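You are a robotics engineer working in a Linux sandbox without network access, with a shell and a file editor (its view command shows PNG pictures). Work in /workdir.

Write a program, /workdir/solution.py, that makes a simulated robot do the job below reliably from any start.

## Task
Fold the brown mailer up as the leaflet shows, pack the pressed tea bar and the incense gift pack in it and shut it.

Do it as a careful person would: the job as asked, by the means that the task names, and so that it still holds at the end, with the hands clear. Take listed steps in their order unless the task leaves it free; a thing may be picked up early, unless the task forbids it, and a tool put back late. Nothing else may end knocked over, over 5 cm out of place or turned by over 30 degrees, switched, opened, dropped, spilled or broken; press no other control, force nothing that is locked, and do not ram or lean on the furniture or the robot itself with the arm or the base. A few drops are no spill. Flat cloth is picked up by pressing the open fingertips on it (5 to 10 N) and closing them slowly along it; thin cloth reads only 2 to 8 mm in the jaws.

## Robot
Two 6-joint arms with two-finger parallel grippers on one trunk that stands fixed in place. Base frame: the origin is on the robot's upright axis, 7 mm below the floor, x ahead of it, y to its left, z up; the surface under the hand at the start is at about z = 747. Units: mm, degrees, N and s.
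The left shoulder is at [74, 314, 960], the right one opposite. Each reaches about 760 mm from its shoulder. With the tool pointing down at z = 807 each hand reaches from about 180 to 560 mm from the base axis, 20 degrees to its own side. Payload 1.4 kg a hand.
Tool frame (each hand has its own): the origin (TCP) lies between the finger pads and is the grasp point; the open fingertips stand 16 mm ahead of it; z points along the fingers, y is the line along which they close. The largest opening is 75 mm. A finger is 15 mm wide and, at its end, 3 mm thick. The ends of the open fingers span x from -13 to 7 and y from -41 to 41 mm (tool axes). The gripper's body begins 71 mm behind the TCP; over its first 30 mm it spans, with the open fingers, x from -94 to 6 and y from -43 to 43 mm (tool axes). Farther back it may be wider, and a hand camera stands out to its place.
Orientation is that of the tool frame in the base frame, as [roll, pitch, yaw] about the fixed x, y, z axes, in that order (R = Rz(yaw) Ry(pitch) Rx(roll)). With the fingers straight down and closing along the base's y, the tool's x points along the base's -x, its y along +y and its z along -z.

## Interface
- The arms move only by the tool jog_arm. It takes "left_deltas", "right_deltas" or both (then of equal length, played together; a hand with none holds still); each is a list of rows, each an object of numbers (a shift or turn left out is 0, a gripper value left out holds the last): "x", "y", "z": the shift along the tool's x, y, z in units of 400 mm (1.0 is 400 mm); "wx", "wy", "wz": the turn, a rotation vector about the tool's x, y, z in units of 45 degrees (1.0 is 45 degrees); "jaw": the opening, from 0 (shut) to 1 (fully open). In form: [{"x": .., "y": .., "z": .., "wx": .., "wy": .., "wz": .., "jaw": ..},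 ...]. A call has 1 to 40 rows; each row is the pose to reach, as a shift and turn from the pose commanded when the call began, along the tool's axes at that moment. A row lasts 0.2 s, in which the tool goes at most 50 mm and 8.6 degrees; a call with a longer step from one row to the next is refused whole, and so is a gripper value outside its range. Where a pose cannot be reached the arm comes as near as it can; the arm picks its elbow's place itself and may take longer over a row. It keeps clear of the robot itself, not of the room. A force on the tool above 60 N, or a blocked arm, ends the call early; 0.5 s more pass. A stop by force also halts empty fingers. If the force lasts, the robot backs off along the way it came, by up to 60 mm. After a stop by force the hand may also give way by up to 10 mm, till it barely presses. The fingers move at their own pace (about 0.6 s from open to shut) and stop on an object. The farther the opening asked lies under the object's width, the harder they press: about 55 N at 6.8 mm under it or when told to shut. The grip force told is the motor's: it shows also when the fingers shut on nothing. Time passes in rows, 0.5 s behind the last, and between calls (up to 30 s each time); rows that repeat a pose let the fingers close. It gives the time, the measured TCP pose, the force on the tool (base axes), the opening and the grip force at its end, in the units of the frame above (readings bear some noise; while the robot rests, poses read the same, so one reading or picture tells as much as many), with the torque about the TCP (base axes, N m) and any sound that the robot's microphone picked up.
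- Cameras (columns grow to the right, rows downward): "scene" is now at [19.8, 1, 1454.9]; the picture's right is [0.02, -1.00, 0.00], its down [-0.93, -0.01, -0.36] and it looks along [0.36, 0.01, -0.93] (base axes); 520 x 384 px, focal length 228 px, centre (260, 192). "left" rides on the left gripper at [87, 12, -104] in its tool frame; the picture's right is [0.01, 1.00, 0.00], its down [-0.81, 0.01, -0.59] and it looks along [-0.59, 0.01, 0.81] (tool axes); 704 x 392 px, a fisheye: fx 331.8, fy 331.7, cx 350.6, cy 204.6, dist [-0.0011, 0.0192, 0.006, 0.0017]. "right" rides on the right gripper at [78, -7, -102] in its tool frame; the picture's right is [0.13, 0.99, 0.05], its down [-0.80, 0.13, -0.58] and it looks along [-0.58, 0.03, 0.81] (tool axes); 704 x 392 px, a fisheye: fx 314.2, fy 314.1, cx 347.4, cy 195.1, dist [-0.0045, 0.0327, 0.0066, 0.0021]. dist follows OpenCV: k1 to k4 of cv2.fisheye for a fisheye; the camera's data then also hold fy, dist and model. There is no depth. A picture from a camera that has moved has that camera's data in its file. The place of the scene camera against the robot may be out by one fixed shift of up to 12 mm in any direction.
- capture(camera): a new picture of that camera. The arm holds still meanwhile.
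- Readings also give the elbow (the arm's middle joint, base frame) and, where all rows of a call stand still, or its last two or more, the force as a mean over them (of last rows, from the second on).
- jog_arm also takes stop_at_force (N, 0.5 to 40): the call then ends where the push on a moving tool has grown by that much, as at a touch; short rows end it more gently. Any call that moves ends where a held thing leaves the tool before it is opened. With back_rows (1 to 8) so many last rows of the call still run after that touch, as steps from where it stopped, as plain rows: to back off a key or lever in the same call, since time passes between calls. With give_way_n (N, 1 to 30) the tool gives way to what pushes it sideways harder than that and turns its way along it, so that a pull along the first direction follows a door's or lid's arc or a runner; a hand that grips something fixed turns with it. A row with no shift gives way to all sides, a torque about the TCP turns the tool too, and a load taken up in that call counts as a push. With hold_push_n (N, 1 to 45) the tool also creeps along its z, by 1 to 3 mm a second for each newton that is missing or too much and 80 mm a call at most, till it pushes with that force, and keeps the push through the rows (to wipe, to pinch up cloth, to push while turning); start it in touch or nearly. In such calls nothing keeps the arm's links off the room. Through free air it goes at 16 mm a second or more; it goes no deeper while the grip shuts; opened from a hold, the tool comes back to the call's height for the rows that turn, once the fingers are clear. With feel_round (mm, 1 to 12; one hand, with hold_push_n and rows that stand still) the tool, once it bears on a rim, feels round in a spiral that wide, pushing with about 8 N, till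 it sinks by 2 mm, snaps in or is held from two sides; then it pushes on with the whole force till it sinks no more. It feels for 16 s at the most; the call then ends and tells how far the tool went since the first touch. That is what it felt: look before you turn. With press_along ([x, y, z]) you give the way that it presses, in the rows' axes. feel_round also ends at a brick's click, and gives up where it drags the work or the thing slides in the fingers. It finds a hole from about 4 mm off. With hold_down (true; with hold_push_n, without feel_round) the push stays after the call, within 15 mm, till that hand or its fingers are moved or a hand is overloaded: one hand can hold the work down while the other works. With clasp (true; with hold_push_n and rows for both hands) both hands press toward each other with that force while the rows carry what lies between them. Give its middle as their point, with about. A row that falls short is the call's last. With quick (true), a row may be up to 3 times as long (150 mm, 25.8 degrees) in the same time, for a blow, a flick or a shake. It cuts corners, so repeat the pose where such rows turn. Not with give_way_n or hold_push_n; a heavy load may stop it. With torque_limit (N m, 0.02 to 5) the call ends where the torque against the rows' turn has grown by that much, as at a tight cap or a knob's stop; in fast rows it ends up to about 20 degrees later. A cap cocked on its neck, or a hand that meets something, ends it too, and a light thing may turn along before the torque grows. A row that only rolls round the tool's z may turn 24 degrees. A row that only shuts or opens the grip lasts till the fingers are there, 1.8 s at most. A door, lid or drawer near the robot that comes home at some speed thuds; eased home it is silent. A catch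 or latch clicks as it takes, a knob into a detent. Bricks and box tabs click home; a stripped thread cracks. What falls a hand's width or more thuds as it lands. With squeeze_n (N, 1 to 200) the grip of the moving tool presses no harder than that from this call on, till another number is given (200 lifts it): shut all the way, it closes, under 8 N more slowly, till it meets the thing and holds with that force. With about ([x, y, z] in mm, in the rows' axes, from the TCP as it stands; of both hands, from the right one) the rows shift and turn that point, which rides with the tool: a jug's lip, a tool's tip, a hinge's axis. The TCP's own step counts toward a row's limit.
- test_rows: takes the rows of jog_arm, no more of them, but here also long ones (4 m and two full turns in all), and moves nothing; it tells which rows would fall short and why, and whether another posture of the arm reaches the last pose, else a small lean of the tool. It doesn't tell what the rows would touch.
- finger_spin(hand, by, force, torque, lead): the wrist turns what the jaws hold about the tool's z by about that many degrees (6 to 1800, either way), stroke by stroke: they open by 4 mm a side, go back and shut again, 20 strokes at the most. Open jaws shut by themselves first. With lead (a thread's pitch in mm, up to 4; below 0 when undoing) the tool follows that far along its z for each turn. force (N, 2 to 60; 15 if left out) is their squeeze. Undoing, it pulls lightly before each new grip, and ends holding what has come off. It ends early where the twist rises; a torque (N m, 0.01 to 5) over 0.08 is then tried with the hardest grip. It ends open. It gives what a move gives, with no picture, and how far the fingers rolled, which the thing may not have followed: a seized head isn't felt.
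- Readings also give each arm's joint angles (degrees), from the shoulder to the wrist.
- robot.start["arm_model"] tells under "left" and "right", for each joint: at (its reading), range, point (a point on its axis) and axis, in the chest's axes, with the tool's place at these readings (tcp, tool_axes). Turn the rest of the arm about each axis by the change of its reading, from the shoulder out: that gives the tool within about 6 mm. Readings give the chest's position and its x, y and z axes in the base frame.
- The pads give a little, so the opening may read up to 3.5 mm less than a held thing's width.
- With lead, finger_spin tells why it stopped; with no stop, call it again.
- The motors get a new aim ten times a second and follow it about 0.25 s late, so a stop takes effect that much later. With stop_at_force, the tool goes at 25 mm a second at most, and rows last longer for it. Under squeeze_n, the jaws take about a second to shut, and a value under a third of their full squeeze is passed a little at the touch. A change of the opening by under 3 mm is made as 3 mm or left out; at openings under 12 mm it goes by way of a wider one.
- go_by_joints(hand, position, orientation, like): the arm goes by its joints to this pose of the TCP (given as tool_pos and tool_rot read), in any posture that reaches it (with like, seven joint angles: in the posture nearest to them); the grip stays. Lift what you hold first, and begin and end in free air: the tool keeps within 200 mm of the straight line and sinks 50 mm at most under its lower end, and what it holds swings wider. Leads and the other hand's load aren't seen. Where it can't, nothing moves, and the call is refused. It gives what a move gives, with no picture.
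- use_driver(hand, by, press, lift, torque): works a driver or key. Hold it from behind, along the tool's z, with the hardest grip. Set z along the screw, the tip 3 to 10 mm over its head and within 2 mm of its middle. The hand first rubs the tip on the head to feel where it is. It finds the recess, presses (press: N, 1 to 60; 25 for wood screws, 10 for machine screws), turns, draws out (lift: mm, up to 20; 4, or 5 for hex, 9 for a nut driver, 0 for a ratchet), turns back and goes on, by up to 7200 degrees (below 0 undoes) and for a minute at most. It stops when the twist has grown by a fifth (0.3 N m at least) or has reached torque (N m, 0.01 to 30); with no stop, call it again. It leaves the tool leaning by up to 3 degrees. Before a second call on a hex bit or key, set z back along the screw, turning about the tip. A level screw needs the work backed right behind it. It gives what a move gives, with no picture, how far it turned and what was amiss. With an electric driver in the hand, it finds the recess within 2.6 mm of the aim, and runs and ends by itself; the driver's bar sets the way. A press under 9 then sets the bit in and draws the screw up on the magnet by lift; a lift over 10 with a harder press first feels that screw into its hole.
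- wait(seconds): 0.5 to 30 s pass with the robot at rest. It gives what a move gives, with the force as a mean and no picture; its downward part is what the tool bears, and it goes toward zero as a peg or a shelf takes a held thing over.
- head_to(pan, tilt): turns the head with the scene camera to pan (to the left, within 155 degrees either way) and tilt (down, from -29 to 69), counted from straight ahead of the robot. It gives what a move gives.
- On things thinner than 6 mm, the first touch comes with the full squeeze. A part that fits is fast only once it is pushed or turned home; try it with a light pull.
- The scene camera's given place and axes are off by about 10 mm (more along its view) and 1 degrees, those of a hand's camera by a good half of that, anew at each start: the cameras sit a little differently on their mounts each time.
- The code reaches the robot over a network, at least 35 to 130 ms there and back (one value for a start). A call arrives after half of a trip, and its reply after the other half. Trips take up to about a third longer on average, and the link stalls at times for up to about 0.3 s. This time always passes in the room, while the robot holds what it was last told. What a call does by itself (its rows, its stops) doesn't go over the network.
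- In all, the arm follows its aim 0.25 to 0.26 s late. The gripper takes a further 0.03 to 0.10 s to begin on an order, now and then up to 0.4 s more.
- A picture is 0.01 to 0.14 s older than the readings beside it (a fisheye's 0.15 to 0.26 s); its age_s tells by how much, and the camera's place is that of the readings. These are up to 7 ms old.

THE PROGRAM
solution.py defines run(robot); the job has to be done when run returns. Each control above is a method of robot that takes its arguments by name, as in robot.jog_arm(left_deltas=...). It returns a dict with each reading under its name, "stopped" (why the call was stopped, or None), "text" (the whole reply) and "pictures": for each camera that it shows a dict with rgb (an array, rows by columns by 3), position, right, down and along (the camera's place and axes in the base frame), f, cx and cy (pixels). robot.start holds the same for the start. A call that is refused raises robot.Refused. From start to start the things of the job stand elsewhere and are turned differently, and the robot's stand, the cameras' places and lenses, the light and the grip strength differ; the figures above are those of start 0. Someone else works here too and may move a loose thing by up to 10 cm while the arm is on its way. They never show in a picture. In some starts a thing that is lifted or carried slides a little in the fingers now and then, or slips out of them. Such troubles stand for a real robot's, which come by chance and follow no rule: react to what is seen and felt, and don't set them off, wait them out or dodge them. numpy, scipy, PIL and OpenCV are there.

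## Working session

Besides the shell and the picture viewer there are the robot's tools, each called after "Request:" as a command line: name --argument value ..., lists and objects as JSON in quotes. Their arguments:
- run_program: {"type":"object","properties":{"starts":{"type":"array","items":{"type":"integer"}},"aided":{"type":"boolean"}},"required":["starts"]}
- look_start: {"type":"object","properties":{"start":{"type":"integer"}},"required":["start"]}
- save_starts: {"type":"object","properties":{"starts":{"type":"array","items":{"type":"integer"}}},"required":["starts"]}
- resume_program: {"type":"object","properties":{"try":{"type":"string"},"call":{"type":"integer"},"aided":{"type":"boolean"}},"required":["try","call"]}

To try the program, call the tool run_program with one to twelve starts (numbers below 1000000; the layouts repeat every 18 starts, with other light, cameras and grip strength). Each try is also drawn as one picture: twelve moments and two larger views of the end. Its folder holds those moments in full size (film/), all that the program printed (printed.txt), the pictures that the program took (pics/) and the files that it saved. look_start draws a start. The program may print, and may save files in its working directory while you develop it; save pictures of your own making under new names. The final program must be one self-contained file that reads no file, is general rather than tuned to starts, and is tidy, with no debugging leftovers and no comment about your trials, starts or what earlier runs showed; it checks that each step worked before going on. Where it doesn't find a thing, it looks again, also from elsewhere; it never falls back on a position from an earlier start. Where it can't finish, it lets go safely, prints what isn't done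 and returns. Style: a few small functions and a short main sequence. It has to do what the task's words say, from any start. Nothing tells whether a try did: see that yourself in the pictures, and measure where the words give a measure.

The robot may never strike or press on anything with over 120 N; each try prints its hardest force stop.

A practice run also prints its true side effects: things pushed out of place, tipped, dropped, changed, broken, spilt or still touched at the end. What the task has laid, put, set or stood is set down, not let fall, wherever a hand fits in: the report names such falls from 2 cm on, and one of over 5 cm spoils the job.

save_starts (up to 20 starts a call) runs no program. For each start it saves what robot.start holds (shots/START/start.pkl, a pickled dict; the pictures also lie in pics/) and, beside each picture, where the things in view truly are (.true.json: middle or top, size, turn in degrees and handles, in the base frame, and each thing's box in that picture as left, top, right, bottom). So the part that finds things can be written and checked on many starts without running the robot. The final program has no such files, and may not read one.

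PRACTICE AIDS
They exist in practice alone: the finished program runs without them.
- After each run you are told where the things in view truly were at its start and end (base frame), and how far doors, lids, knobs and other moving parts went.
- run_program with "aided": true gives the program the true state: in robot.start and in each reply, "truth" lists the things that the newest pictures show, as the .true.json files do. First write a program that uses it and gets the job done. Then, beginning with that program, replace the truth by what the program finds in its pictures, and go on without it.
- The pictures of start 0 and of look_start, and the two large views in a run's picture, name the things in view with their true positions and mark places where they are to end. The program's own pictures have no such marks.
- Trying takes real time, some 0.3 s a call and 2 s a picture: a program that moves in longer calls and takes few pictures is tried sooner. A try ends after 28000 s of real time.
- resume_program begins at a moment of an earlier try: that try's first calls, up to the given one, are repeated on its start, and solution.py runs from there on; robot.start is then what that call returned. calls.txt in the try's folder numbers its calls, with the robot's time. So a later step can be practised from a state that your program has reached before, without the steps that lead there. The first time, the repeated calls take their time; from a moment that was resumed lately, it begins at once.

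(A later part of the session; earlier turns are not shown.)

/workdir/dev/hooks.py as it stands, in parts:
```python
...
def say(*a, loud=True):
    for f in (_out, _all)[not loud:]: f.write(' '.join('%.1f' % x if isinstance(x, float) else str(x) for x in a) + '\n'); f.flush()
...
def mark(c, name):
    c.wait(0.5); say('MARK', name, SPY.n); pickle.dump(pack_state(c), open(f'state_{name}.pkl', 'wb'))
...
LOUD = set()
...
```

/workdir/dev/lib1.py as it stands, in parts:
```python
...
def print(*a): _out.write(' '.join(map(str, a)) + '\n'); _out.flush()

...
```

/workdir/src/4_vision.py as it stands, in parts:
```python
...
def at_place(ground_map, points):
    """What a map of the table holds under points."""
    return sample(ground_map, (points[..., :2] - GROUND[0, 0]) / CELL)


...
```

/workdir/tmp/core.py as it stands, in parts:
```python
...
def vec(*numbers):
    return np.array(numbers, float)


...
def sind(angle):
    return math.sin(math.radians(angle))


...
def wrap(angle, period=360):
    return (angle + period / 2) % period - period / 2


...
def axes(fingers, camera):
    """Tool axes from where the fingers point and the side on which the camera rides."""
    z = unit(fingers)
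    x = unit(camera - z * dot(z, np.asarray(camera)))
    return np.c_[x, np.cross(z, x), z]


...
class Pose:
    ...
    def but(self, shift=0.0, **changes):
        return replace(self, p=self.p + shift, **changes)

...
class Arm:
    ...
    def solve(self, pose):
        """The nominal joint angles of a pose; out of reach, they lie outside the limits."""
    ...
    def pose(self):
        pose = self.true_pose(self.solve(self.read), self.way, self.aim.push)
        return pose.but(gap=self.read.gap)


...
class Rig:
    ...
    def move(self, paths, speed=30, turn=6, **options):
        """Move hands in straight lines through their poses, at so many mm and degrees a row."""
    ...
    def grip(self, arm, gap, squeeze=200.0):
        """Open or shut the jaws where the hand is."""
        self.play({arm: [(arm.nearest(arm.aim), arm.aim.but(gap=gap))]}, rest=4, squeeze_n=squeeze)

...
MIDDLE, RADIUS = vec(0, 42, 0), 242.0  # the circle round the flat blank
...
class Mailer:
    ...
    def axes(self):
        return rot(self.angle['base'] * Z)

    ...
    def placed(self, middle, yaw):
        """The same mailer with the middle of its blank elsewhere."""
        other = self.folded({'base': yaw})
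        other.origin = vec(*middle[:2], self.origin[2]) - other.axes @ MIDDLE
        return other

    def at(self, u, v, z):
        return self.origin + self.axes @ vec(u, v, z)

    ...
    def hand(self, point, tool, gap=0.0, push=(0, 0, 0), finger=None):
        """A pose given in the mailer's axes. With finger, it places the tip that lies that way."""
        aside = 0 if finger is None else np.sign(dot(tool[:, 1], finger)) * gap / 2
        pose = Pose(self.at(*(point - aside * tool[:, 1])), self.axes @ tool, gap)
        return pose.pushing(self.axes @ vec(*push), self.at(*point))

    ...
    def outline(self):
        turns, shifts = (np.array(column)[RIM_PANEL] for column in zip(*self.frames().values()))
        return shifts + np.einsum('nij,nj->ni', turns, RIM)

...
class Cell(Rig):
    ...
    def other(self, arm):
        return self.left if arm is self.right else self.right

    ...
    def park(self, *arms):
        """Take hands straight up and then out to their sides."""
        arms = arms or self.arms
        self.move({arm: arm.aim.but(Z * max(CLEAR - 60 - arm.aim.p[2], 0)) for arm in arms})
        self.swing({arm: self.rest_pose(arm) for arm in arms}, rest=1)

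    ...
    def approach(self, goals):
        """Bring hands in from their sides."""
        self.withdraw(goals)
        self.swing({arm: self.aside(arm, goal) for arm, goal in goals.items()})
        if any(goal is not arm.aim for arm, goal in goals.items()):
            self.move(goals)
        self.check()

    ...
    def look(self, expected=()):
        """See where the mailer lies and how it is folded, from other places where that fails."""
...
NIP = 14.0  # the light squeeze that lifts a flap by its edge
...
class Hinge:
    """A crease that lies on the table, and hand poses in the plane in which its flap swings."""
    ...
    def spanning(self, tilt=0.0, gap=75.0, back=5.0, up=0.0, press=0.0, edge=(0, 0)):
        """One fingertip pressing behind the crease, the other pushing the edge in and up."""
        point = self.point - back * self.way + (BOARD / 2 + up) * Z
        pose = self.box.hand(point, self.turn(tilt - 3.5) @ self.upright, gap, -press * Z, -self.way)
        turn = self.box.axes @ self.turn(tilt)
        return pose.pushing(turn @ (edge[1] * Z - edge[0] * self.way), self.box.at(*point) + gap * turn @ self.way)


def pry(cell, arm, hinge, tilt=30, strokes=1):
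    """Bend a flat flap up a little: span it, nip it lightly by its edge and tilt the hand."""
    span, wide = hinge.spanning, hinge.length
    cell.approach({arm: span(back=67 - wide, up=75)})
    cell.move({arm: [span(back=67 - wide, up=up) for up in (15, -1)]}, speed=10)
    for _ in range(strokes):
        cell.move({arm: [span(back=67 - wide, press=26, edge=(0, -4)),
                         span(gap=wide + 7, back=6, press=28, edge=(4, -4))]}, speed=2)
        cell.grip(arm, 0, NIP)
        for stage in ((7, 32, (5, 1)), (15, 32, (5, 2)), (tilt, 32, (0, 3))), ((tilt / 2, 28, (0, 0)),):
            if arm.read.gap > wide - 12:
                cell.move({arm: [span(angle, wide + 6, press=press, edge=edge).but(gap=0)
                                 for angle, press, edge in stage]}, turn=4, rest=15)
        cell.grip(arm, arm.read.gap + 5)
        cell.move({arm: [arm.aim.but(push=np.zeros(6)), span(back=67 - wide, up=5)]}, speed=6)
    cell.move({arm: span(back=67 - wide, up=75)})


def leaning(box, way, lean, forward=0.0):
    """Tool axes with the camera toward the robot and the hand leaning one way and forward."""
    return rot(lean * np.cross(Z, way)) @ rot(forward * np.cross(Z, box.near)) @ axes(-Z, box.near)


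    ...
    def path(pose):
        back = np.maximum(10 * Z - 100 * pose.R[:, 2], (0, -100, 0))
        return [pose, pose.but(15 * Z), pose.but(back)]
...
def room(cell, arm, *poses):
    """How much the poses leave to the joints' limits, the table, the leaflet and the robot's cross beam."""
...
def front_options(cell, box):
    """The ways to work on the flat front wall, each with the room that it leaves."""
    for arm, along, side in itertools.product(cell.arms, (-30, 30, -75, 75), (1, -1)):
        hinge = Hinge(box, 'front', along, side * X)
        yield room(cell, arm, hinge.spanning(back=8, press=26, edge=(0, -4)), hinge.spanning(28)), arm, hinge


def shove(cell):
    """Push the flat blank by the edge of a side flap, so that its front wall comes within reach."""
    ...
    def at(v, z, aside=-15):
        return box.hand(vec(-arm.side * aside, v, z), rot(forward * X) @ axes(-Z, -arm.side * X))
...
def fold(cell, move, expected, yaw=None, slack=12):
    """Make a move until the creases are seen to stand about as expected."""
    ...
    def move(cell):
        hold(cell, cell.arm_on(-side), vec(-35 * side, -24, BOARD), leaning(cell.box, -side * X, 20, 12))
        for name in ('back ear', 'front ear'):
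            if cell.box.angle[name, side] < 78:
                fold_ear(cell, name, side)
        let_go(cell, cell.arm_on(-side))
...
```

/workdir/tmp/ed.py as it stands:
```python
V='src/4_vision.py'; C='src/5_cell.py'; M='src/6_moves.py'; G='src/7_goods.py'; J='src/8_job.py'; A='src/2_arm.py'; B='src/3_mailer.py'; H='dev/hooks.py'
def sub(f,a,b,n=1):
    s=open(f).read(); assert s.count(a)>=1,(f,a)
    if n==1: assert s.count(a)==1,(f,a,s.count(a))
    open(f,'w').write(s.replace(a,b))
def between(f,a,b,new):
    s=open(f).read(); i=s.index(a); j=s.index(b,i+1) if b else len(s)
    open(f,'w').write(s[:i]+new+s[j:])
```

```bash
cd /workdir; cat > os <<'E'
#!/bin/bash
# very short log: retries, mishaps, end state
for d in runs/$1*; do echo "## $d"; python3 - $d <<'P'
import sys,re
seq=[]
for l in open(sys.argv[1]+'/out.txt'):
    l=re.sub(r' +',' ',l).rstrip()
    if l.startswith('>'):
        w=l.split(); seq.append(''.join(x[:2] for x in w[1].split('_')))
    elif l.startswith(('carry','shove','pry','pick')): seq.append(l.split()[0])
    elif re.search('MISHAP|MISSING|NO EST|Trouble|Error|END|packed|crack|thud|meet|stopped|blocked',l): print('  ',re.sub(r'^(\d+) .*\|',r'\1',l)[:190] if not l.startswith('END') else l)
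print('  ',' '.join(seq))
P
done
E
chmod +x os; ./os 056; ./oo 056_start15 | cut -c1-170 | head -30
```

```text
## runs/056_start1
   packed at [-18.7 30.2 0. ]
   packed at [ 19. -15. 0.]
   END 588 | true F=89 B=91 Lid=91 Tk=88 Rfe=90 Rbe=90 Ro=90 Rt=90 Ri=89 Rw=89 Lfe=90 Lbe=90 Lo=90 Lt=90 Li=90 Lw=91
   pick puas pry rafr carry ovfr raba ovba carry carry foea foea foea foea rasi prea besi rosi sita prho rasi prho besi rosi sita prho pick lain pick lain prho fowi prho fowi fotu shli
## runs/056_start11
   packed at [-18.5 18.9 0. ]
   packed at [ 16.2 -13.9 0. ]
   END 588 | true F=89 B=91 Lid=91 Tk=88 Rfe=90 Rbe=90 Ro=90 Rt=90 Ri=89 Rw=89 Lfe=90 Lbe=90 Lo=90 Lt=90 Li=89 Lw=89
   pick puas pry rafr carry ovfr raba ovba carry carry foea foea foea foea rasi prea besi rosi sita prho rasi prho besi rosi sita prho drne pick lain pick lain prho fowi prho fowi fotu shli
## runs/056_start15
    raise Trouble('the card does not stay folded')
   <run_path>.Trouble: the card does not stay folded
   END 198 | true
   pick puas shove shove pry pry shove pry shove pry
## runs/056_start2
    MISSING 397 360 pic 100
   packed at [17. 31.5 0. ]
   packed at [-18. -13.9 0. ]
   END 616 | true F=89 B=91 Lid=91 Tk=88 Rfe=90 Rbe=90 Ro=90 Rt=91 Ri=89 Rw=89 Lfe=90 Lbe=90 Lo=90 Lt=92 Li=87 Lw=89
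   pick puas pick puas pry rafr carry ovfr raba ovba ovba carry carry foea foea foea foea rasi prea besi rosi sita prho rasi prho besi rosi sita prho pick lain pick lain prho fowi prho fowi fotu shli
## runs/056_start3
    MISSING 389 391 pic 101
   packed at [-16.1 31.6 0. ]
   packed at [ 13.2 -14.2 0. ]
   END 613 | true F=89 B=91 Lid=92 Tk=88 Rfe=90 Rbe=90 Ro=90 Rt=91 Ri=89 Rw=89 Lfe=90 Lbe=90 Lo=90 Lt=95 Li=85 Lw=88
   pick puas shove pry rafr carry ovfr raba ovba ovba carry carry foea foea foea foea rasi prea besi rosi sita prho rasi prho besi rosi sita prho pick lain pick lain prho fowi prho fowi fotu shli
## runs/056_start5
    MISSING 358 292 pic 91
   packed at [-16.6 24.7 0. ]
   packed at [ 13.9 -16.9 0. ]
   END 591 | true F=89 B=91 Lid=91 Tk=88 Rfe=90 Rbe=90 Ro=90 Rt=91 Ri=89 Rw=89 Lfe=90 Lbe=90 Lo=90 Lt=90 Li=89 Lw=89
   pick puas pry rafr carry ovfr raba ovba carry carry foea foea foea foea rasi prea besi rosi sita prho rasi prho besi rosi sita prho pick lain pick puas pick lain prho fowi prho fowi fotu shli
Mon Jan 4 22:46:36 UTC 2027
#### /workdir/runs/056_start15
places [372. -4.] [438. 0.]
cal [-9.7 -0.8 -2.5] [16] [0.5 0.7 0.6 0.8 0.6 0.6]
> put_aside incense gift pack right 15 @60  look 74 p27 (790, [0, 0, 0]) [301.7 -31.7] -88 err [-9.3 -0.7] 0.3 |
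shove right [224. -30. 0.] [-1. -0. -0.] 95 -28.6
 look 85 p31 (775, [0, 0, 0]) [312.1 64.8] -90 err [-8.9 -0.2] -0.3 |
shove right [190. -51. 0.] [0. 1. 0.] 95 6.2
 look 94 p35 (810, [0, 0, 0]) [345.8 69.7] -77 err [-9.2 -0.3] 0.2 |
pry left [75. -54. 1.5] [-1. 0. 0.] 12.2
 look 116 p39 (809, [0, 0, 0]) [339.6 68.3] -79 err [-8.4 0.3] -0.4 |
pry left [75. -54. 1.5] [-1. 0. 0.] 4.9
 look 138 p43 (801, [0, 0, 0]) [336.7 66.6] -81 err [-9.3 -0.4] 0.1 |
shove left [-224. -30. 0.] [1. 0. 0.] 35 11.5
 look 147 p47 (821, [0, 0, 0]) [349.7 30. ] -80 err [-9.3 0. ] 0.1 |
pry left [75. -54. 1.5] [-1. 0. 0.] 13.4
 look 168 p51 (798, [0, 0, 0]) [315.9 26.7] -83 err [-9.1 -0.3] 0.3 |
shove right [190. -51. 0.] [0. 1. 0.] 95 9.6
 look 177 p55 (806, [0, 0, 0]) [353.5 33.5] -67 err [-8.5 -0.5] 0.0 |
pry left [75. -54. 1.5] [-1. 0. 0.] 12.0
 look 198 p59 (779, [0, 0, 0]) [318.5 19.7] -71 err [-9.5 -0.3] 0.4 Tk=7 |
Traceback (most recent call last):
 File "solution.py", line 2005, in run
 trial(c)
 ~~~~~^^^
 File "solution.py", line 2052, in trial
 steps(c); c.park(); c.wait(20); snap(c,'s')
 ~~~~~^^^
 File "solution.py", line 2046, in steps
 say('==', name, 't', c.reply['clock']); step(c)
```

```bash
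cd /workdir && ./a 056_start15 95 112 | cut -c1-200; ./a 056_start15 148 164 | cut -c1-200; echo; grep -A16 "^pry" runs/056_start3/all.txt | tr -s ' ' | cut -c1-200
```

```text
95 r[276.8 -68.8 154.6] F[-1 -1 -2] g75.1/0 | 
96 r[435.2 -200.1 213.7] F[0 1 -1] g75.1/0 | 
97 l[-210.6 -16.7 79.8] F[1 2 0] g75.1/0 | 
98 l[73.2 -84. 73.3] F[-4 0 0] g75.1/0 | 
100 l[73.2 -85.2 2.9] F[1 1 7] g74.8/0 | 
101 l[70.3 -88.3 -6. ] F[0 -3 30] g66.4/3 | M(352, 69, 749, -77, 0)
102 l[65.9 -88. -4.1] F[1 -4 30] g64.1/12 | 
103 l[69. -62.2 2.1] F[-1 1 24] g0.0/23 | M(354, 69, 749, -78, 0)
104 l[69.5 -62.9 2.6] F[0 1 24] g5.2/0 | 
105 l[71.3 -82. 4.5] F[2 2 4] g75.1/0 | M(352, 69, 749, -78, 0)
106 l[70.4 -88.5 -5.7] F[1 -4 30] g67.6/10 | 
107 l[66.2 -88.4 -5.1] F[1 -5 30] g67.3/11 | 
108 l[70.6 -59.8 2.3] F[2 3 25] g0.0/0 | F=1 M(354, 69, 749, -79, 0)
109 l[71.4 -60.3 2.5] F[1 1 25] g5.2/0 | 
110 l[71.2 -80.8 7.2] F[2 1 1] g75.1/0 | F=-0 M(348, 69, 749, -79, 0)
111 l[75.8 -82.4 75.6] F[1 0 -1] g75.1/0 | M(348, 68, 749, -79, 0)
112 l[-208.2 -18. 81.8] F[0 0 0] g75.1/0 r[435.2 -200.1 213.8] F[1 1 0] g75.1/0 | 
148 r[238.9 -25.9 152.8] F[1 1 -1] g75.1/0 | 
149 r[403.9 -174.8 214.5] F[1 2 0] g75.1/0 | 
150 l[-208.7 -33.3 81. ] F[1 0 0] g75.1/0 | 
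151 l[74.3 -83.3 76.9] F[-3 -1 -1] g75.1/0 | 
153 l[74.5 -84.6 3. ] F[0 1 7] g74.8/0 | 
154 l[70.1 -88.2 -7.6] F[0 -3 30] g67.0/3 | M(356, 30, 749, -80, 0)
155 l[66.3 -87.8 -6.5] F[1 -4 29] g65.5/10 | 
156 l[70.1 -53.7 1.7] F[-1 3 24] g0.0/14 | M(361, 31, 749, -81, 0)
157 l[70.7 -55.5 2.1] F[1 4 26] g5.2/0 | 
158 l[71.4 -80.5 7.5] F[2 1 0] g75.1/0 | F=-0 M(351, 33, 749, -81, 0)
159 l[68.2 -96.2 -6.1] F[1 -3 30] g66.4/2 | M(343, 33, 749, -80, 0)
160 l[63.4 -91.8 -4.7] F[1 -1 30] g0.0/38 | 
161 l[63.9 -90.8 -4.3] F[3 -1 30] g7.0/5 | M(342, 33, 749, -80, 0)
162 l[71.4 -81.5 8.5] F[2 0 0] g74.8/0 | M(325, 27, 749, -83, 0)
163 l[72.2 -81.3 76.1] F[1 0 -1] g74.8/0 | 
164 l[-208. -30.8 80. ] F[-1 1 0] g74.8/0 r[403.9 -174.8 214.5] F[0 1 1] g75.1/0 | 

pry right [-75. -54. 1.5] [1. 0. 0.] 22.1
85 l[-243.7 -168.3 159.1] F[ 0 0 -1] g75.0/0 | 
86 l[-399.1 -389.7 219.7] F[-1 2 0] g75.0/0 | 
87 r[178.9 92.9 78. ] F[2 0 1] g75.0/0 | 
88 r[-73.1 -80.1 75.9] F[3 1 0] g75.0/0 | 
90 r[-72.9 -83.1 2.3] F[0 0 8] g74.8/0 | 
91 r[-70. -84. -3.2] F[-1 -3 29] g66.4/4 | M(341, -149, 742, -125, 0)
92 r[-66.2 -83.4 -2.4] F[ 0 -5 28] g66.0/14 | 
93 r[-66.3 -82.7 18.8] F[ 0 -3 29] g62.2/10 | F=37 M(342, -149, 742, -125, 0)
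94 r[-66.8 -84.6 7.9] F[-1 1 26] g62.8/14 | F=19
95 r[-67.9 -85.2 8.7] F[-1 0 24] g67.2/0 | F=18
96 r[-70.3 -79.8 5.8] F[-3 1 -1] g72.8/0 | M(342, -150, 742, -125, 0)
97 r[-68.5 -86.2 -6.5] F[ 0 -5 30] g66.8/5 | M(341, -149, 742, -125, 0)
98 r[-63.5 -85.1 -5.7] F[ 0 -4 30] g60.8/14 | M(340, -148, 742, -125, 0)
99 r[-66.8 -83.8 17.3] F[ 1 -3 28] g56.4/9 | F=53
100 r[-68.4 -85.2 7.9] F[ 0 0 24] g56.4/10 | F=36
101 r[-68.4 -86.1 7.8] F[-1 -1 26] g60.8/0 | F=27
```

```bash
cd /workdir && cat > dev/t16.py <<'E'
def probe(c, arm, hinge):
    span, wide = hinge.spanning, hinge.length; b = c.box
    def show(t):
        p = arm.pose; y = p.R[:, 1] * np.sign(p.R[:, 1] @ b.axes @ hinge.way); r = arm.read.R[:, 1] * np.sign(arm.read.R[:, 1] @ y)
        say('   t', float(t), 'rise', float(y[2] * p.gap), 'raw', float(r[2] * 75), 'outer', (p.p + y * p.gap / 2 - b.origin) @ b.axes, 'inner', (p.p - y * p.gap / 2 - b.origin) @ b.axes, np.array(c.reply[arm.name + '_force']) @ b.axes, 'Tq', (100 * np.array(c.reply[arm.name + '_torque']) @ b.axes).round())
    c.approach({arm: span(back=67 - wide, up=75)})
    c.move({arm: [span(back=67 - wide, up=up) for up in (15, -1)]}, speed=10); show(0)
    c.move({arm: span(back=67 - wide, press=26, edge=(0, -4))}, speed=2); show(0)
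    for t in np.arange(0, 5, .6):
        c.move({arm: span(t, back=67 - wide, press=28)}, speed=2); show(t)
    c.move({arm: [span(4, back=67 - wide), span(4, back=67 - wide, up=20), span(back=67 - wide, up=75)]}, speed=10)
def trial(c):
    for _ in range(2): shove(c); c.look()
    mark(c, 'shoved')
    _, arm, hinge = max(front_options(c, c.box), key=lambda option: min(option[0], 20))
    c.park(c.other(arm)); probe(c, arm, hinge); c.look()
    for arm, side in ((c.left, -1), (c.right, 1)):
        c.park(c.other(arm)); h = Hinge(c.box, ('inner', side), 0); probe(c, arm, h); c.look()
E
./mk t16 056_start15 room
```

```text
resume 056_start15 75
```

Request:
resume_program --try "056_start15" --call 75 --aided true

```text
start 15: the program ran to its end; ended at 173 s after 29 calls; force stops 0; side effects: the hand isn't clear of gift mailer; picture: runs/057_start15/film.png
truly, at the start (base frame, mm): brown mailer middle [311.0, -31.0, 749.0], turned -88.0 degrees; pressed tea bar middle [225.0, 351.0, 756.0], turned -180.0 degrees; brown mailer inside top [315.0, -31.0, 750.0], turned -88.0 degrees; incense gift pack middle [577.0, -173.0, 756.0], turned 33.0 degrees; brown mailer left inner wall middle [303.0, 162.0, 749.0], turned to 0.0 degrees (shut 90.0, open 0.0); brown mailer left wall top middle [304.0, 130.0, 749.0], turned to 0.0 degrees (shut 90.0, open 0.0); brown mailer left outer wall middle [306.0, 97.0, 749.0], turned to -0.0 degrees (shut 90.0, open 0.0); brown mailer left back ear middle [388.0, 91.0, 749.0], turned to 0.0 degrees (shut 90.0, open 0.0); brown mailer left front ear middle [224.0, 84.0, 749.0], turned to -0.0 degrees (shut 90.0, open 0.0); brown mailer left lid wing middle [472.0, 84.0, 749.0], turned to 0.0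 degrees (shut 90.0, open 0.0); brown mailer right inner wall middle [318.0, -224.0, 749.0], turned to 0.0 degrees (shut 90.0, open 0.0); brown mailer back wall middle [394.0, -28.0, 749.0], turned to -0.0 degrees (shut 90.0, open 0.0); brown mailer lid middle [476.0, -24.0, 749.0], turned to -0.0 degrees (shut 90.0, open 0.0); brown mailer right wall top middle [317.0, -192.0, 749.0], turned to 0.0 degrees (shut 90.0, open 0.0); brown mailer front wall middle [228.0, -34.0, 749.0], turned to 0.0 degrees (shut 90.0, open 0.0); brown mailer right outer wall middle [316.0, -159.0, 749.0], turned to -0.0 degrees (shut 90.0, open 0.0)
truly, at the end (base frame, mm): brown mailer middle [336.0, -39.0, 749.0], turned -87.0 degrees; pressed tea bar middle [225.0, 351.0, 756.0], turned -180.0 degrees; brown mailer inside top [340.0, -39.0, 751.0], turned -87.0 degrees; incense gift pack middle [397.0, -410.0, 756.0], turned 0.0 degrees; brown mailer right front ear middle [261.0, -162.0, 749.0], turned to 0.0 degrees (shut 90.0, open 0.0); brown mailer front wall middle [253.0, -44.0, 749.0], turned to 0.0 degrees (shut 90.0, open 0.0); brown mailer right outer wall middle [343.0, -167.0, 749.0], turned to 0.0 degrees (shut 90.0, open 0.0); brown mailer right wall top middle [345.0, -200.0, 749.0], turned to -0.0 degrees (shut 90.0, open 0.0); brown mailer right inner wall middle [347.0, -232.0, 749.0], turned to -0.1 degrees (shut 90.0, open 0.0); brown mailer right back ear middle [425.0, -153.0, 749.0], turned to 0.0 degrees (shut 90.0, open 0.0); brown mailer back wall middle [420.0, -34.0, 749.0], turned to -0.0 degrees (shut 90.0, open 0.0); brown mailer left front ear middle [248.0, 75.0, 749.0], turned to 0.0 degrees (shut 90.0, open 0.0); brown mailer left outer wall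 middle [329.0, 89.0, 749.0], turned to 0.0 degrees (shut 90.0, open 0.0); brown mailer left wall top middle [327.0, 122.0, 749.0], turned to -0.0 degrees (shut 90.0, open 0.0); brown mailer right lid wing middle [508.0, -138.0, 749.0], turned to 0.0 degrees (shut 90.0, open 0.0); brown mailer left back ear middle [412.0, 84.0, 749.0], turned to 0.0 degrees (shut 90.0, open 0.0)
truly, parts that move: brown mailer left inner wall turns from 90 (shut) to 0 (open) degrees: 0 at the start, -0.1 to 0 on the way, -0.1 at the end; brown mailer left wall top turns from 90 (shut) to 0 (open) degrees: 0 at the start, 0 to 0 on the way, -0 at the end; brown mailer left outer wall turns from 90 (shut) to 0 (open) degrees: -0 at the start, -0 to -0 on the way, 0 at the end; brown mailer left back ear turns from 90 (shut) to 0 (open) degrees: 0 at the start, 0 to 0 on the way, 0 at the end; brown mailer left front ear turns from 90 (shut) to 0 (open) degrees: -0 at the start, -0 to -0 on the way, 0 at the end; brown mailer left lid wing turns from 90 (shut) to 0 (open) degrees: 0 at the start, 0 to 0 on the way, 0 at the end; brown mailer right inner wall turns from 90 (shut) to 0 (open) degrees: 0 at the start, -0.1 to 0 on the way, -0.1 at the end; brown mailer back wall turns from 90 (shut) to 0 (open) degrees: -0 at the start, -0 to -0 on the way, -0 at the end
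```

```bash
cd /workdir && ./oo 057 | cut -c1-170
```

```text
Mon Jan 4 22:50:07 UTC 2027
#### /workdir/runs/057_start15
shove right [224. -30. 0.] [-1. -0. -0.] 95 -28.6
 look 86 p1 (772, [0, 0, 0]) [310.8 56.5] -90 err [-9.2 -2.5] -0.0 |
shove left [-224. -30. 0.] [1. 0. 0.] 95 -20.7
 look 96 p5 (795, [0, 0, 0]) [326.8 -38.9] -87 err [-9.2 0.1] 0.2 |
 t 0.0 rise -4.6 raw -5.6 outer [76.5 -123.5 0.2] inner [76.8 -48.8 4.8] [-0.1 0.3 12.3] Tq [-49. 8. -8.]
104 r[75.8 -87.9 1.5] F[0 2 15] g74.8/0 | right hand out of reach, approached as far as the arm can: row 3 (row 3: the arm would meet the robot's body; short by 10.0 mm a
Traceback (most recent call last):
 File "solution.py", line 2005, in run
 trial(c)
 ~~~~~^^^
 File "solution.py", line 2066, in trial
 c.park(c.other(arm)); probe(c, arm, hinge); c.look()
 ~~~~~^^^^^^^^^^^^^^^
 File "solution.py", line 2058, in probe
 c.move({arm: span(back=67 - wide, press=26, edge=(0, -4))}, speed=2); show(0)
 ~~~~~~^^^^^^^^^^^^^^^^^^^^^^^^^^^^^^^^^^^^^^^^^^^^^^^^^^^^^^^^^^^^^^
 File "solution.py", line 297, in move
 self.play(tracks, **options)
 ~~~~~~~~~^^^^^^^^^^^^^^^^^^^
 File "solution.py", line 279, in play
 self.send([dict(zip(orders, row)) for row in zip(*orders.values())], **options)
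 ~~~~~~~~~^^^^^^^^^^^^^^^^^^^^^^^^^^^^^^^^^^^^^^^^^^^^^^^^^^^^^^^^^^^^^^^^^^^^^^
 File "solution.py", line 268, in send
 raise Trouble(why)
<run_path>.Trouble: a hand fell short

END 104 | true
```

```bash
cd /workdir && python3 - <<'E'
import sys; sys.path.insert(0,'tmp')
from ed import *
between(M,"def shove(","def pry_front",'''def shove(cell):
    """Push the flat blank by an edge, so that its front wall comes within reach and turns sideways."""
    box = cell.box

    def stroke(point, way, distance):
        arm = cell.left if box.at(*point)[1] > 0 else cell.right
        tool = axes(-Z, box.axes.T @ vec(-0.3, arm.side, 0))
        stages = (-18, 60, 0), (-18, 0, 0), (-15, 0, 5), (distance - 5, 0, 5), (distance - 8, 2, 0), (distance - 8, 80, 0)
        return arm, *(box.hand(point + on * way + up * Z, tool, push=force * (way / 2 - Z)) for on, up, force in stages)

    def worth(point, way, distance):
        lever = np.cross(Z, point - 30 * Y) / 150
        shift = np.linalg.solve(np.eye(3) + np.outer(lever, lever), distance * way)
        after = box.placed(box.at(*MIDDLE + shift), box.angle['base'] + math.degrees(lever @ shift / 150))
        space = min(max(option[0] for option in front_options(cell, after)), 18)
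        on_leaflet = np.mean(at_place(cell.table.to_leaflet, after.outline()) < 6)
        awkward = max(3 - room(cell, *stroke(point, way, distance)), 0)
        return space - abs(wrap(after.angle['base'], 180)) / 4 - 300 * on_leaflet - 10 * awkward - distance / 15
    edges = [(vec(side * u, v, 0), vec(side * way[0], way[1], 0)) for side in (1, -1)
             for u, v, way in ((190, 51, -Y), (190, -51, Y), (224, 30, -X), (224, -30, -X), (137, 178, -X))]
    best = max([(*edge, distance) for edge in edges for distance in (35, 65, 95)], key=lambda option: worth(*option))
    arm, first, *path = stroke(*best)
    say('shove', arm.name, *best, worth(*best))  #DEV
    cell.park(cell.other(arm))
    cell.approach({arm: first})
    cell.move({arm: path}, speed=8)


''')
E
sed -i 's/    for _ in range(2): shove(c); c.look()/    while max(o[0] for o in front_options(c, c.box)) < 5: shove(c); c.look()/' dev/t16.py
./mk t16 056_start15 room; STOP=3 ./dd "[0,3]" "[6,15]" >/dev/null; cat tmp/d[12].txt | cut -c1-150
```

```text
resume 056_start15 75
LAYOUT 0
    places [352. -16.] [430.   0.]
    shove right [190. -51.   0.] [0. 1. 0.] 65 -16.88172407846718
    pry left [ 75.  -54.    1.5] [-1.  0.  0.] 4.652231172852851
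    push left -30.0 -1 8 9 hold 40.0 [-0.7  0.  -0.7] [ 0. -1.  0.] 8.0 gap 26
   blank leaflet:-2(r[ 381 -217  897] f0 swing)
LAYOUT 3
    places [376.   0.] [438.   0.]
    shove left [-190.  -51.    0.] [-0.  1.  0.] 65 -1.7616809478423976
    pry right [-75.  -54.    1.5] [1. 0. 0.] 10.640297090694816
    push left -75.0 -1 8 9 hold 20.0 [-0.5  0.  -0.9] [ 0. -1.  0.] 8.0 gap 19
   blank leaflet:17(r[ 332 -414  891] f0 swing)
   carry margin:-3(r[337 104 815] f0 move)
LAYOUT 6
    places [372.   4.] [426.  24.]
    pry left [ 75.  -54.    1.5] [1. 0. 0.] 8.400868508627184
    push right -75.0 1 0 8 hold 0.0 [-0.5 -0.5 -0.7] [ 0.9 -0.1 -0.5] 5.74621202466426 gap 13
   blank leaflet:20(r[ 405 -325  892] f0 swing)
   raise_back leaflet:17(r[ 347 -232  746] f0 move)
LAYOUT 15
    places [360.  -4.] [438.   0.]
    shove left [-190.  -51.    0.] [-0.  1.  0.] 95 -8.466833598925435
    shove left [-190.  -51.    0.] [-0.  1.  0.] 65 -9.702208659964974
    pry left [-30.  -54.    1.5] [-1.  0.  0.] 11.431930819596175
    push right 30.0 1 8 9 hold -40.0 [ 0.7  0.  -0.7] [ 0. -1.  0.] 8.0 gap 26
   blank leaflet:-2(r[ 391 -310  897] f0 swing)
```

Request:
resume_program --try "056_start15" --call 75 --aided true

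```text
start 15: the program ran to its end; ended at 211 s after 48 calls; force stops 0; side effects: none; picture: runs/058_start15/film.png
truly, at the start (base frame, mm): brown mailer middle [311.0, -31.0, 749.0], turned -88.0 degrees; pressed tea bar middle [225.0, 351.0, 756.0], turned -180.0 degrees; brown mailer inside top [315.0, -31.0, 750.0], turned -88.0 degrees; incense gift pack middle [577.0, -173.0, 756.0], turned 33.0 degrees; brown mailer left inner wall middle [303.0, 162.0, 749.0], turned to 0.0 degrees (shut 90.0, open 0.0); brown mailer left wall top middle [304.0, 130.0, 749.0], turned to 0.0 degrees (shut 90.0, open 0.0); brown mailer left outer wall middle [306.0, 97.0, 749.0], turned to -0.0 degrees (shut 90.0, open 0.0); brown mailer left back ear middle [388.0, 91.0, 749.0], turned to 0.0 degrees (shut 90.0, open 0.0); brown mailer left front ear middle [224.0, 84.0, 749.0], turned to -0.0 degrees (shut 90.0, open 0.0); brown mailer left lid wing middle [472.0, 84.0, 749.0], turned to 0.0 degrees (shut 90.0, open 0.0); brown mailer right inner wall middle [318.0, -224.0, 749.0], turned to 0.0 degrees (shut 90.0, open 0.0); brown mailer back wall middle [394.0, -28.0, 749.0], turned to -0.0 degrees (shut 90.0, open 0.0); brown mailer lid middle [476.0, -24.0, 749.0], turned to -0.0 degrees (shut 90.0, open 0.0); brown mailer right wall top middle [317.0, -192.0, 749.0], turned to 0.0 degrees (shut 90.0, open 0.0); brown mailer front wall middle [228.0, -34.0, 749.0], turned to 0.0 degrees (shut 90.0, open 0.0); brown mailer right outer wall middle [316.0, -159.0, 749.0], turned to -0.0 degrees (shut 90.0, open 0.0)
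truly, at the end (base frame, mm): brown mailer middle [376.0, -16.0, 749.0], turned -56.0 degrees; pressed tea bar middle [225.0, 351.0, 756.0], turned -180.0 degrees; brown mailer inside top [379.0, -14.0, 751.0], turned -56.0 degrees; incense gift pack middle [397.0, -410.0, 756.0], turned 0.0 degrees; brown mailer left inner wall middle [268.0, 144.0, 749.0], turned to -0.0 degrees (shut 90.0, open 0.0); brown mailer left wall top middle [286.0, 117.0, 749.0], turned to 0.0 degrees (shut 90.0, open 0.0); brown mailer left outer wall middle [304.0, 90.0, 749.0], turned to 0.0 degrees (shut 90.0, open 0.0); brown mailer left front ear middle [241.0, 36.0, 749.0], turned to 0.0 degrees (shut 90.0, open 0.0); brown mailer left back ear middle [377.0, 128.0, 749.0], turned to 0.0 degrees (shut 90.0, open 0.0); brown mailer left lid wing middle [453.0, 167.0, 749.0], turned to 0.0 degrees (shut 90.0, open 0.0); brown mailer front wall middle [307.0, -63.0, 749.0], turned to 0.0 degrees (shut 90.0, open 0.0); brown mailer back wall middle [445.0, 31.0, 749.0], turned to -0.0 degrees (shut 90.0, open 0.0); brown mailer lid middle [513.0, 77.0, 749.0], turned to 0.0 degrees (shut 90.0, open 0.0); brown mailer tuck flap middle [578.0, 121.0, 749.0], turned to -0.0 degrees (shut 90.0, open 0.0); brown mailer right outer wall middle [448.0, -122.0, 749.0], turned to 0.0 degrees (shut 90.0, open 0.0); brown mailer right front ear middle [374.0, -160.0, 749.0], turned to 0.0 degrees (shut 90.0, open 0.0)
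truly, parts that move: brown mailer left inner wall turns from 90 (shut) to 0 (open) degrees: 0 at the start, 0 to 0 on the way, -0 at the end; brown mailer left wall top turns from 90 (shut) to 0 (open) degrees: 0 at the start, 0 to 0 on the way, 0 at the end; brown mailer left outer wall turns from 90 (shut) to 0 (open) degrees: -0 at the start, -0 to -0 on the way, 0 at the end; brown mailer left back ear turns from 90 (shut) to 0 (open) degrees: 0 at the start, 0 to 0 on the way, 0 at the end; brown mailer left front ear turns from 90 (shut) to 0 (open) degrees: -0 at the start, -0 to -0 on the way, 0 at the end; brown mailer left lid wing turns from 90 (shut) to 0 (open) degrees: 0 at the start, 0 to 0 on the way, 0 at the end; brown mailer right inner wall turns from 90 (shut) to 0 (open) degrees: 0 at the start, 0 to 0 on the way, 0 at the end; brown mailer back wall turns from 90 (shut) to 0 (open) degrees: -0 at the start, -0 to -0 on the way, -0 at the end
```

```bash
cd /workdir && ./oo 058 | cut -c1-170
```

```text
Mon Jan 4 22:52:20 UTC 2027
#### /workdir/runs/058_start15
shove right [190. -51. 0.] [0. 1. 0.] 95 -23.1
 look 85 p1 (830, [0, 0, 0]) [333.8 -25.5] -74 err [-9.2 -0.5] -0.4 |
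shove right [190. -51. 0.] [0. 1. 0.] 95 -8.0
 look 94 p5 (779, [0, 0, 0]) [367. -17.1] -56 err [-9. -1.1] 0.3 |
 t 0.0 rise -4.5 raw -7.2 outer [74.3 -121.9 -0. ] inner [74.3 -46.9 4.5] [1.9 -0.8 9.2] Tq [-40. -3. 5.]
 t 0.0 rise -2.3 raw -3.7 outer [70.7 -127. -5.2] inner [72.8 -52.8 -3. ] [-0.5 7.3 24.9] Tq [-81. 26. 1.]
 t 0.0 rise -2.7 raw -3.9 outer [70.9 -125.2 -3.4] inner [73.5 -51.1 -0.7] [0.9 8.5 25. ] Tq [-76. 27. -4.]
 t 0.6 rise -1.0 raw -2.2 outer [71.5 -128.4 -6. ] inner [74. -53.4 -5.1] [0.2 1. 24.8] Tq [86. 13. -17.]
 t 1.2 rise -0.5 raw -1.8 outer [72.5 -128.4 -5.8] inner [73.9 -53.4 -5.3] [0.6 0.3 24.7] Tq [101. 13. -7.]
 t 1.8 rise 0.0 raw -1.3 outer [73.3 -128.4 -5. ] inner [74.4 -53.3 -5. ] [-0. 1.4 26.3] Tq [100. 14. -8.]
 t 2.4 rise 0.6 raw -0.8 outer [73.5 -128.5 -4.2] inner [74.6 -53.4 -4.8] [-0.4 0.1 24.9] Tq [99. 15. -4.]
 t 3.0 rise 1.6 raw 0.1 outer [72.8 -128.4 -3.7] inner [73.6 -53.3 -5.3] [-0.8 0.4 25.8] Tq [101. 13. 4.]
 t 3.6 rise 2.4 raw 0.9 outer [72.7 -128.5 -2.8] inner [73.4 -53.4 -5.2] [-0.4 0.6 24.4] Tq [101. 16. 1.]
 t 4.2 rise 3.0 raw 1.4 outer [72.5 -128.5 -2.2] inner [73.3 -53.5 -5.2] [-0.1 -0.4 24.7] Tq [103. 12. -4.]
 t 4.8 rise 4.3 raw 2.6 outer [72.6 -128.7 -1. ] inner [73.4 -53.7 -5.3] [-0.1 -0.3 25.4] Tq [103. 13. 0.]
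 look 117 p9 (733, [0, 0, 0]) [367.1 -16.3] -56 err [-8.9 -0.3] 0.3 |
 t 0.0 rise -4.3 raw -8.4 outer [-234. -1.8 0.5] inner [-159.4 -1.9 4.8] [-0.3 1.4 12.6] Tq [6. 62. -6.]
123 l[-197.9 -2. 1.7] F[1 0 13] g74.8/0 | left hand out of reach, approached as far as the arm can: row 2 (row 2: the arm would meet the robot's body; short by 7.0 mm and
Traceback (most recent call last):
 File "solution.py", line 2007, in run
 trial(c)
 ~~~~~^^^
 File "solution.py", line 2070, in trial
 c.park(c.other(arm)); h = Hinge(c.box, ('inner', side), 0); probe(c, arm, h); c.look()
 ~~~~~^^^^^^^^^^^
 File "solution.py", line 2060, in probe
 c.move({arm: span(back=67 - wide, press=26, edge=(0, -4))}, speed=2); show(0)
 ~~~~~~^^^^^^^^^^^^^^^^^^^^^^^^^^^^^^^^^^^^^^^^^^^^^^^^^^^^^^^^^^^^^^
 File "solution.py", line 297, in move
 self.play(tracks, **options)
 ~~~~~~~~~^^^^^^^^^^^^^^^^^^^
 File "solution.py", line 279, in play
 self.send([dict(zip(orders, row)) for row in zip(*orders.values())], **options)
 ~~~~~~~~~^^^^^^^^^^^^^^^^^^^^^^^^^^^^^^^^^^^^^^^^^^^^^^^^^^^^^^^^^^^^^^^^^^^^^^
 File "solution.py", line 268, in send
 raise Trouble(why)
<run_path>.Trouble: a hand fell short

END 123 | true
```

```bash
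cd /workdir && python3 - <<'E'
import sys; sys.path.insert(0,'tmp')
from ed import *
between(M,"def pry(","def leaning(",'''def poise(cell, arm, hinge, back):
    """Rock the pressing hand until its outer fingertip only grazes the table. Gives that tilt."""
    way, spindle, tilt = cell.box.axes @ hinge.way, cell.box.axes @ hinge.spindle, 0.0

    def outer_share():
        return 0.5 + 12.5 * (cell.reply[arm.name + '_torque'] @ spindle) / max(cell.reply[arm.name + '_force'][2], 10)
    cell.move({arm: hinge.spanning(back=back, press=26, edge=(0, -4))}, speed=2)
    for step in (-0.5, 0.4):
        for _ in range(8):
            in_air = outer_share() < 0.15 and arm.pose.R[:, 2] @ way > sind(-1)
            say('   poise', tilt, round(outer_share(), 2), 57.3 * (arm.pose.R[:, 2] @ way))  #DEV
            if not (in_air if step < 0 else outer_share() > 0.4):
                break
            tilt += step
            cell.move({arm: hinge.spanning(tilt, back=back, press=26, edge=(0, -4))})
    return tilt


def pry(cell, arm, hinge, most=30, strokes=1):
    """Bend a flat flap up a little: span it, nip it lightly by its edge and tilt the hand."""
    span, wide = hinge.spanning, hinge.length
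    cell.approach({arm: span(back=67 - wide, up=75)})
    for _ in range(strokes):
        cell.move({arm: [span(back=67 - wide, up=up) for up in (12, 0)]}, speed=10)
        level = poise(cell, arm, hinge, 67 - wide)
        cell.move({arm: span(level, wide + 7, 6, press=28, edge=(4, -4))}, speed=2)
        cell.grip(arm, 0, NIP)
        for stage in ((7, 32, (5, 1)), (15, 32, (5, 2)), (most, 32, (0, 3))), ((most / 2, 28, (0, 0)),):
            if arm.read.gap > wide - 12:
                cell.move({arm: [span(tilt, wide + 6, press=press, edge=edge).but(gap=0)
                                 for tilt, press, edge in stage]}, turn=2.5, rest=15)
        slipped = arm.read.gap < wide - 12
        cell.grip(arm, arm.read.gap + 5)
        cell.move({arm: [arm.aim.but(up * Z, push=np.zeros(6)) for up in (0, 6)]}, speed=6)
        if slipped:
            break
    cell.move({arm: [span(back=67 - wide, up=up) for up in (15, 75)]}, speed=15)


''')
E
cat > dev/t16.py <<'E'
def trial(c):
    LOUD.add('pry')
    fold(c, pry_front, {'front': 27}); fold(c, raise_front, {'front': 62}, slack=16); mark(c, 'front')
    fold(c, overfold_front, {'front': 82}, 0); mark(c, 'side'); fold(c, raise_back, {'back': 60}, 0, slack=16)
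E
./mk t16 056_start15 room
```

```text
resume 056_start15 75
```

Request:
resume_program --try "056_start15" --call 75 --aided true

```text
start 15: the program ran to its end; ended at 345 s after 99 calls; force stops 0; side effects: none; picture: runs/059_start15/film.png
truly, at the start (base frame, mm): brown mailer middle [311.0, -31.0, 749.0], turned -88.0 degrees; pressed tea bar middle [225.0, 351.0, 756.0], turned -180.0 degrees; brown mailer inside top [315.0, -31.0, 750.0], turned -88.0 degrees; incense gift pack middle [577.0, -173.0, 756.0], turned 33.0 degrees; brown mailer left inner wall middle [303.0, 162.0, 749.0], turned to 0.0 degrees (shut 90.0, open 0.0); brown mailer left wall top middle [304.0, 130.0, 749.0], turned to 0.0 degrees (shut 90.0, open 0.0); brown mailer left outer wall middle [306.0, 97.0, 749.0], turned to -0.0 degrees (shut 90.0, open 0.0); brown mailer left back ear middle [388.0, 91.0, 749.0], turned to 0.0 degrees (shut 90.0, open 0.0); brown mailer left front ear middle [224.0, 84.0, 749.0], turned to -0.0 degrees (shut 90.0, open 0.0); brown mailer left lid wing middle [472.0, 84.0, 749.0], turned to 0.0 degrees (shut 90.0, open 0.0); brown mailer right inner wall middle [318.0, -224.0, 749.0], turned to 0.0 degrees (shut 90.0, open 0.0); brown mailer back wall middle [394.0, -28.0, 749.0], turned to -0.0 degrees (shut 90.0, open 0.0); brown mailer lid middle [476.0, -24.0, 749.0], turned to -0.0 degrees (shut 90.0, open 0.0); brown mailer right wall top middle [317.0, -192.0, 749.0], turned to 0.0 degrees (shut 90.0, open 0.0); brown mailer front wall middle [228.0, -34.0, 749.0], turned to 0.0 degrees (shut 90.0, open 0.0); brown mailer right outer wall middle [316.0, -159.0, 749.0], turned to -0.0 degrees (shut 90.0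, open 0.0)
truly, at the end (base frame, mm): brown mailer middle [376.0, -128.0, 749.0], turned -73.0 degrees; pressed tea bar middle [225.0, 351.0, 756.0], turned -180.0 degrees; brown mailer inside top [380.0, -127.0, 751.0], turned -73.0 degrees; incense gift pack middle [397.0, -410.0, 756.0], turned 0.0 degrees; brown mailer right inner wall middle [433.0, -313.0, 749.0], turned to 0.0 degrees (shut 90.0, open 0.0); brown mailer right wall top middle [423.0, -282.0, 749.0], turned to -0.0 degrees (shut 90.0, open 0.0); brown mailer left inner wall middle [319.0, 57.0, 749.0], turned to -0.1 degrees (shut 90.0, open 0.0); brown mailer right front ear middle [332.0, -265.0, 749.0], turned to 0.0 degrees (shut 90.0, open 0.0); brown mailer right outer wall middle [414.0, -250.0, 749.0], turned to 0.0 degrees (shut 90.0, open 0.0); brown mailer left back ear middle [419.0, 10.0, 749.0], turned to 0.0 degrees (shut 90.0, open 0.0); brown mailer left wall top middle [329.0, 26.0, 749.0], turned to -0.0 degrees (shut 90.0, open 0.0); brown mailer left lid wing middle [503.0, 25.0, 749.0], turned to 0.0 degrees (shut 90.0, open 0.0); brown mailer left outer wall middle [338.0, -6.0, 749.0], turned to 0.1 degrees (shut 90.0, open 0.0); brown mailer right back ear middle [489.0, -217.0, 749.0], turned to 0.0 degrees (shut 90.0, open 0.0); brown mailer left front ear middle [262.0, -39.0, 749.0], turned to 0.0 degrees (shut 90.0, open 0.0); leaflet middle [704.0, 214.0, 880.0], turned -79.0 degrees
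truly, parts that move: brown mailer left inner wall turns from 90 (shut) to 0 (open) degrees: 0 at the start, -0.1 to 0 on the way, -0.1 at the end; brown mailer left wall top turns from 90 (shut) to 0 (open) degrees: 0 at the start, 0 to 0 on the way, -0 at the end; brown mailer left outer wall turns from 90 (shut) to 0 (open) degrees: -0 at the start, -0 to 0.1 on the way, 0.1 at the end; brown mailer left back ear turns from 90 (shut) to 0 (open) degrees: 0 at the start, 0 to 0 on the way, 0 at the end; brown mailer left front ear turns from 90 (shut) to 0 (open) degrees: -0 at the start, -0 to -0 on the way, 0 at the end; brown mailer left lid wing turns from 90 (shut) to 0 (open) degrees: 0 at the start, 0 to 0 on the way, 0 at the end; brown mailer right inner wall turns from 90 (shut) to 0 (open) degrees: 0 at the start, 0 to 0 on the way, 0 at the end; brown mailer back wall turns from 90 (shut) to 0 (open) degrees: -0 at the start, -0 to -0 on the way, 0 at the end
```

```bash
cd /workdir && ./oo 059 | cut -c1-150
```

```text
Mon Jan 4 22:56:40 UTC 2027
#### /workdir/runs/059_start15
shove right [190. -51. 0.] [0. 1. 0.] 95 -23.1
 look 85 p1 (836, [0, 0, 0]) [334.9 -22.7] -75 err [-9.1 -0.7] 0.5 |
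shove left [-224. -30. 0.] [1. -0. 0.] 95 -5.9
 look 95 p5 (881, [0, 0, 9]) [377.9 -118.2] -72 err [-9.1 -0.2] 0.5 |
pry right [75. -54. 1.5] [-1. 0. 0.] 28.7
> pry right 2 @97 98 r[172.9 -118. 80. ] F[1 3 0] g75.1/0 |
99 r[74.8 -84.7 73.6] F[0 -2 0] g75.1/0 |
101 r[73.3 -85.5 2.4] F[2 -1 8] g75.1/0 |
102 r[74.6 -95.4 -4.8] F[-1 9 29] g74.2/0 |
 poise 0.0 0.9 -1.3
 poise 0.0 0.9 -1.3
103 r[71.6 -91.5 -4.1] F[0 3 27] g74.2/0 |
 poise 0.4 0.4 -0.8
104 r[71.9 -91.9 -4.2] F[0 -1 28] g75.1/0 |
 poise 0.8 0.1 -0.6
105 r[72.8 -85.6 -3.6] F[0 -3 30] g66.1/1 | M(386, -119, 749, -72, 0)
106 r[72.3 -89. -3.7] F[0 -4 30] g63.5/12 | M(385, -119, 749, -72, 0)
107 r[76.6 -59.3 4.6] F[-1 2 24] g0.0/42 | M(387, -120, 749, -71, 0)
108 r[76.7 -60.1 4.8] F[1 1 25] g5.2/0 |
109 r[72.9 -84. 30.3] F[-1 2 -1] g6.1/0 | M(385, -121, 749, -72, 0)
110 r[75. -81.5 76.3] F[0 0 -1] g74.8/0 |
 look 115 p9 (811, [0, 0, 0]) [375.5 -121.8] -72 err [-9.5 -0.8] 0.3 |
pry right [75. -54. 1.5] [-1. 0. 0.] 27.2
> pry right 2 @117 118 r[172. -115.9 79.7] F[1 1 0] g74.8/0 |
119 r[75.9 -81.8 71.3] F[-1 -2 1] g74.8/0 |
121 r[74.6 -85.1 2.5] F[2 1 9] g74.8/0 |
122 r[76.6 -95.1 -4.6] F[-1 8 27] g74.2/0 |
 poise 0.0 0.9 -1.2
 poise 0.0 0.9 -1.2
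123 r[73.5 -91.7 -3.8] F[-1 2 26] g75.1/1 |
 poise 0.4 0.2 -0.7
124 r[73.5 -85.8 -3.7] F[1 -4 30] g66.4/0 | M(383, -122, 749, -72, 0)
125 r[72.9 -89.5 -3.8] F[0 -3 29] g63.8/12 |
126 r[76.1 -56.3 4.7] F[0 1 23] g0.0/9 | M(387, -122, 749, -72, 0)
127 r[76.7 -56.1 4.9] F[-1 1 25] g5.2/0 |
128 r[71.3 -86.5 31.6] F[-1 0 -1] g6.1/0 | M(378, -124, 749, -73, 0)
129 r[76.8 -83.4 75.9] F[0 1 -1] g74.8/0 |
 look 134 p13 (830, [0, 0, 0]) [369.6 -124.7] -73 err [-8.4 -0.7] 0.3 |
pry right [75. -54. 1.5] [-1. 0. 0.] 21.5
> pry right 2 @136 137 r[174.4 -114.6 81. ] F[1 1 0] g74.8/0 |
138 r[74. -82.6 73.8] F[0 -2 0] g74.8/0 |
140 r[73.6 -86.6 2.4] F[2 -1 8] g74.5/0 |
141 r[74.1 -96.6 -4.2] F[1 7 30] g73.7/0 |
 poise 0.0 0.9 -1.2
 poise 0.0 0.9 -1.2
142 r[71.4 -93.1 -3.5] F[0 0 26] g74.8/1 |
 poise 0.4 0.1 -0.6
143 r[73.6 -85.1 -3.1] F[0 -4 31] g65.8/0 | M(377, -125, 749, -73, 0)
144 r[73.1 -89.9 -3.7] F[0 -3 30] g62.9/11 |
145 r[75.3 -57.2 5. ] F[0 2 26] g0.0/0 | M(381, -125, 749, -73, 0)
146 r[75.4 -57. 4.8] F[0 1 26] g5.2/0 |
147 r[72.6 -81.4 31.7] F[1 1 0] g6.1/0 | M(379, -126, 749, -73, 0)
148 r[74.8 -85.6 75.9] F[0 0 -1] g75.1/0 |
 look 153 p17 (824, [0, 0, 0]) [369.8 -126.6] -73 err [-9.2 -0.6] 0.3 |
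pry right [75. -54. 1.5] [-1. 0. 0.] 21.8
> pry right 2 @155 156 r[174.5 -114.4 79.7] F[2 2 -2] g75.1/0 |
157 r[77.2 -82.9 74.7] F[0 -2 0] g75.1/0 |
159 r[74.5 -83.9 2.5] F[3 -1 11] g75.1/0 |
160 r[76.9 -93.8 -3.6] F[0 8 27] g74.2/0 |
 poise 0.0 0.9 -1.7
 poise 0.0 0.9 -1.7
161 r[74.1 -90. -3.5] F[-1 7 26] g74.2/0 |
 poise 0.4 0.7 -1.0
162 r[73.6 -89.9 -3.5] F[0 4 24] g74.2/0 |
 poise 0.8 0.5 -0.9
163 r[72.9 -90. -3.8] F[0 0 26] g75.1/0 |
 poise 1.2 0.0 -0.6
164 r[74.8 -82.6 -2.7] F[0 -4 28] g66.7/1 | M(378, -127, 749, -73, 0)
165 r[74.2 -86. -2.8] F[1 -3 29] g65.5/11 |
166 r[76.5 -53.7 4.5] F[0 1 23] g0.0/0 | M(382, -126, 749, -72, 0)
167 r[76.9 -53.6 4.6] F[0 1 25] g5.2/0 |
168 r[72.9 -82.4 35. ] F[1 2 0] g6.1/0 | M(376, -128, 749, -73, 0)
169 r[74.8 -83.2 78.4] F[0 0 -1] g75.1/0 |
 look 174 p21 (820, [0, 0, 0]) [366.8 -128.5] -73 err [-9.2 -0.5] 0.2 |
Traceback (most recent call last):
 File "solution.py", line 2028, in run
 trial(c)
 ~~~~~^^^
 File "solution.py", line 2076, in trial
 fold(c, pry_front, {'front': 27}); fold(c, raise_front, {'front': 62}, slack=16); mark(c, 'front')
 ~~~~^^^^^^^^^^^^^^^^^^^^^^^^^^^^^
 File "solution.py", line 1814, in fold
 raise Trouble('the card does not stay folded')
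<run_path>.Trouble: the card does not stay folded

END 174 | true
```

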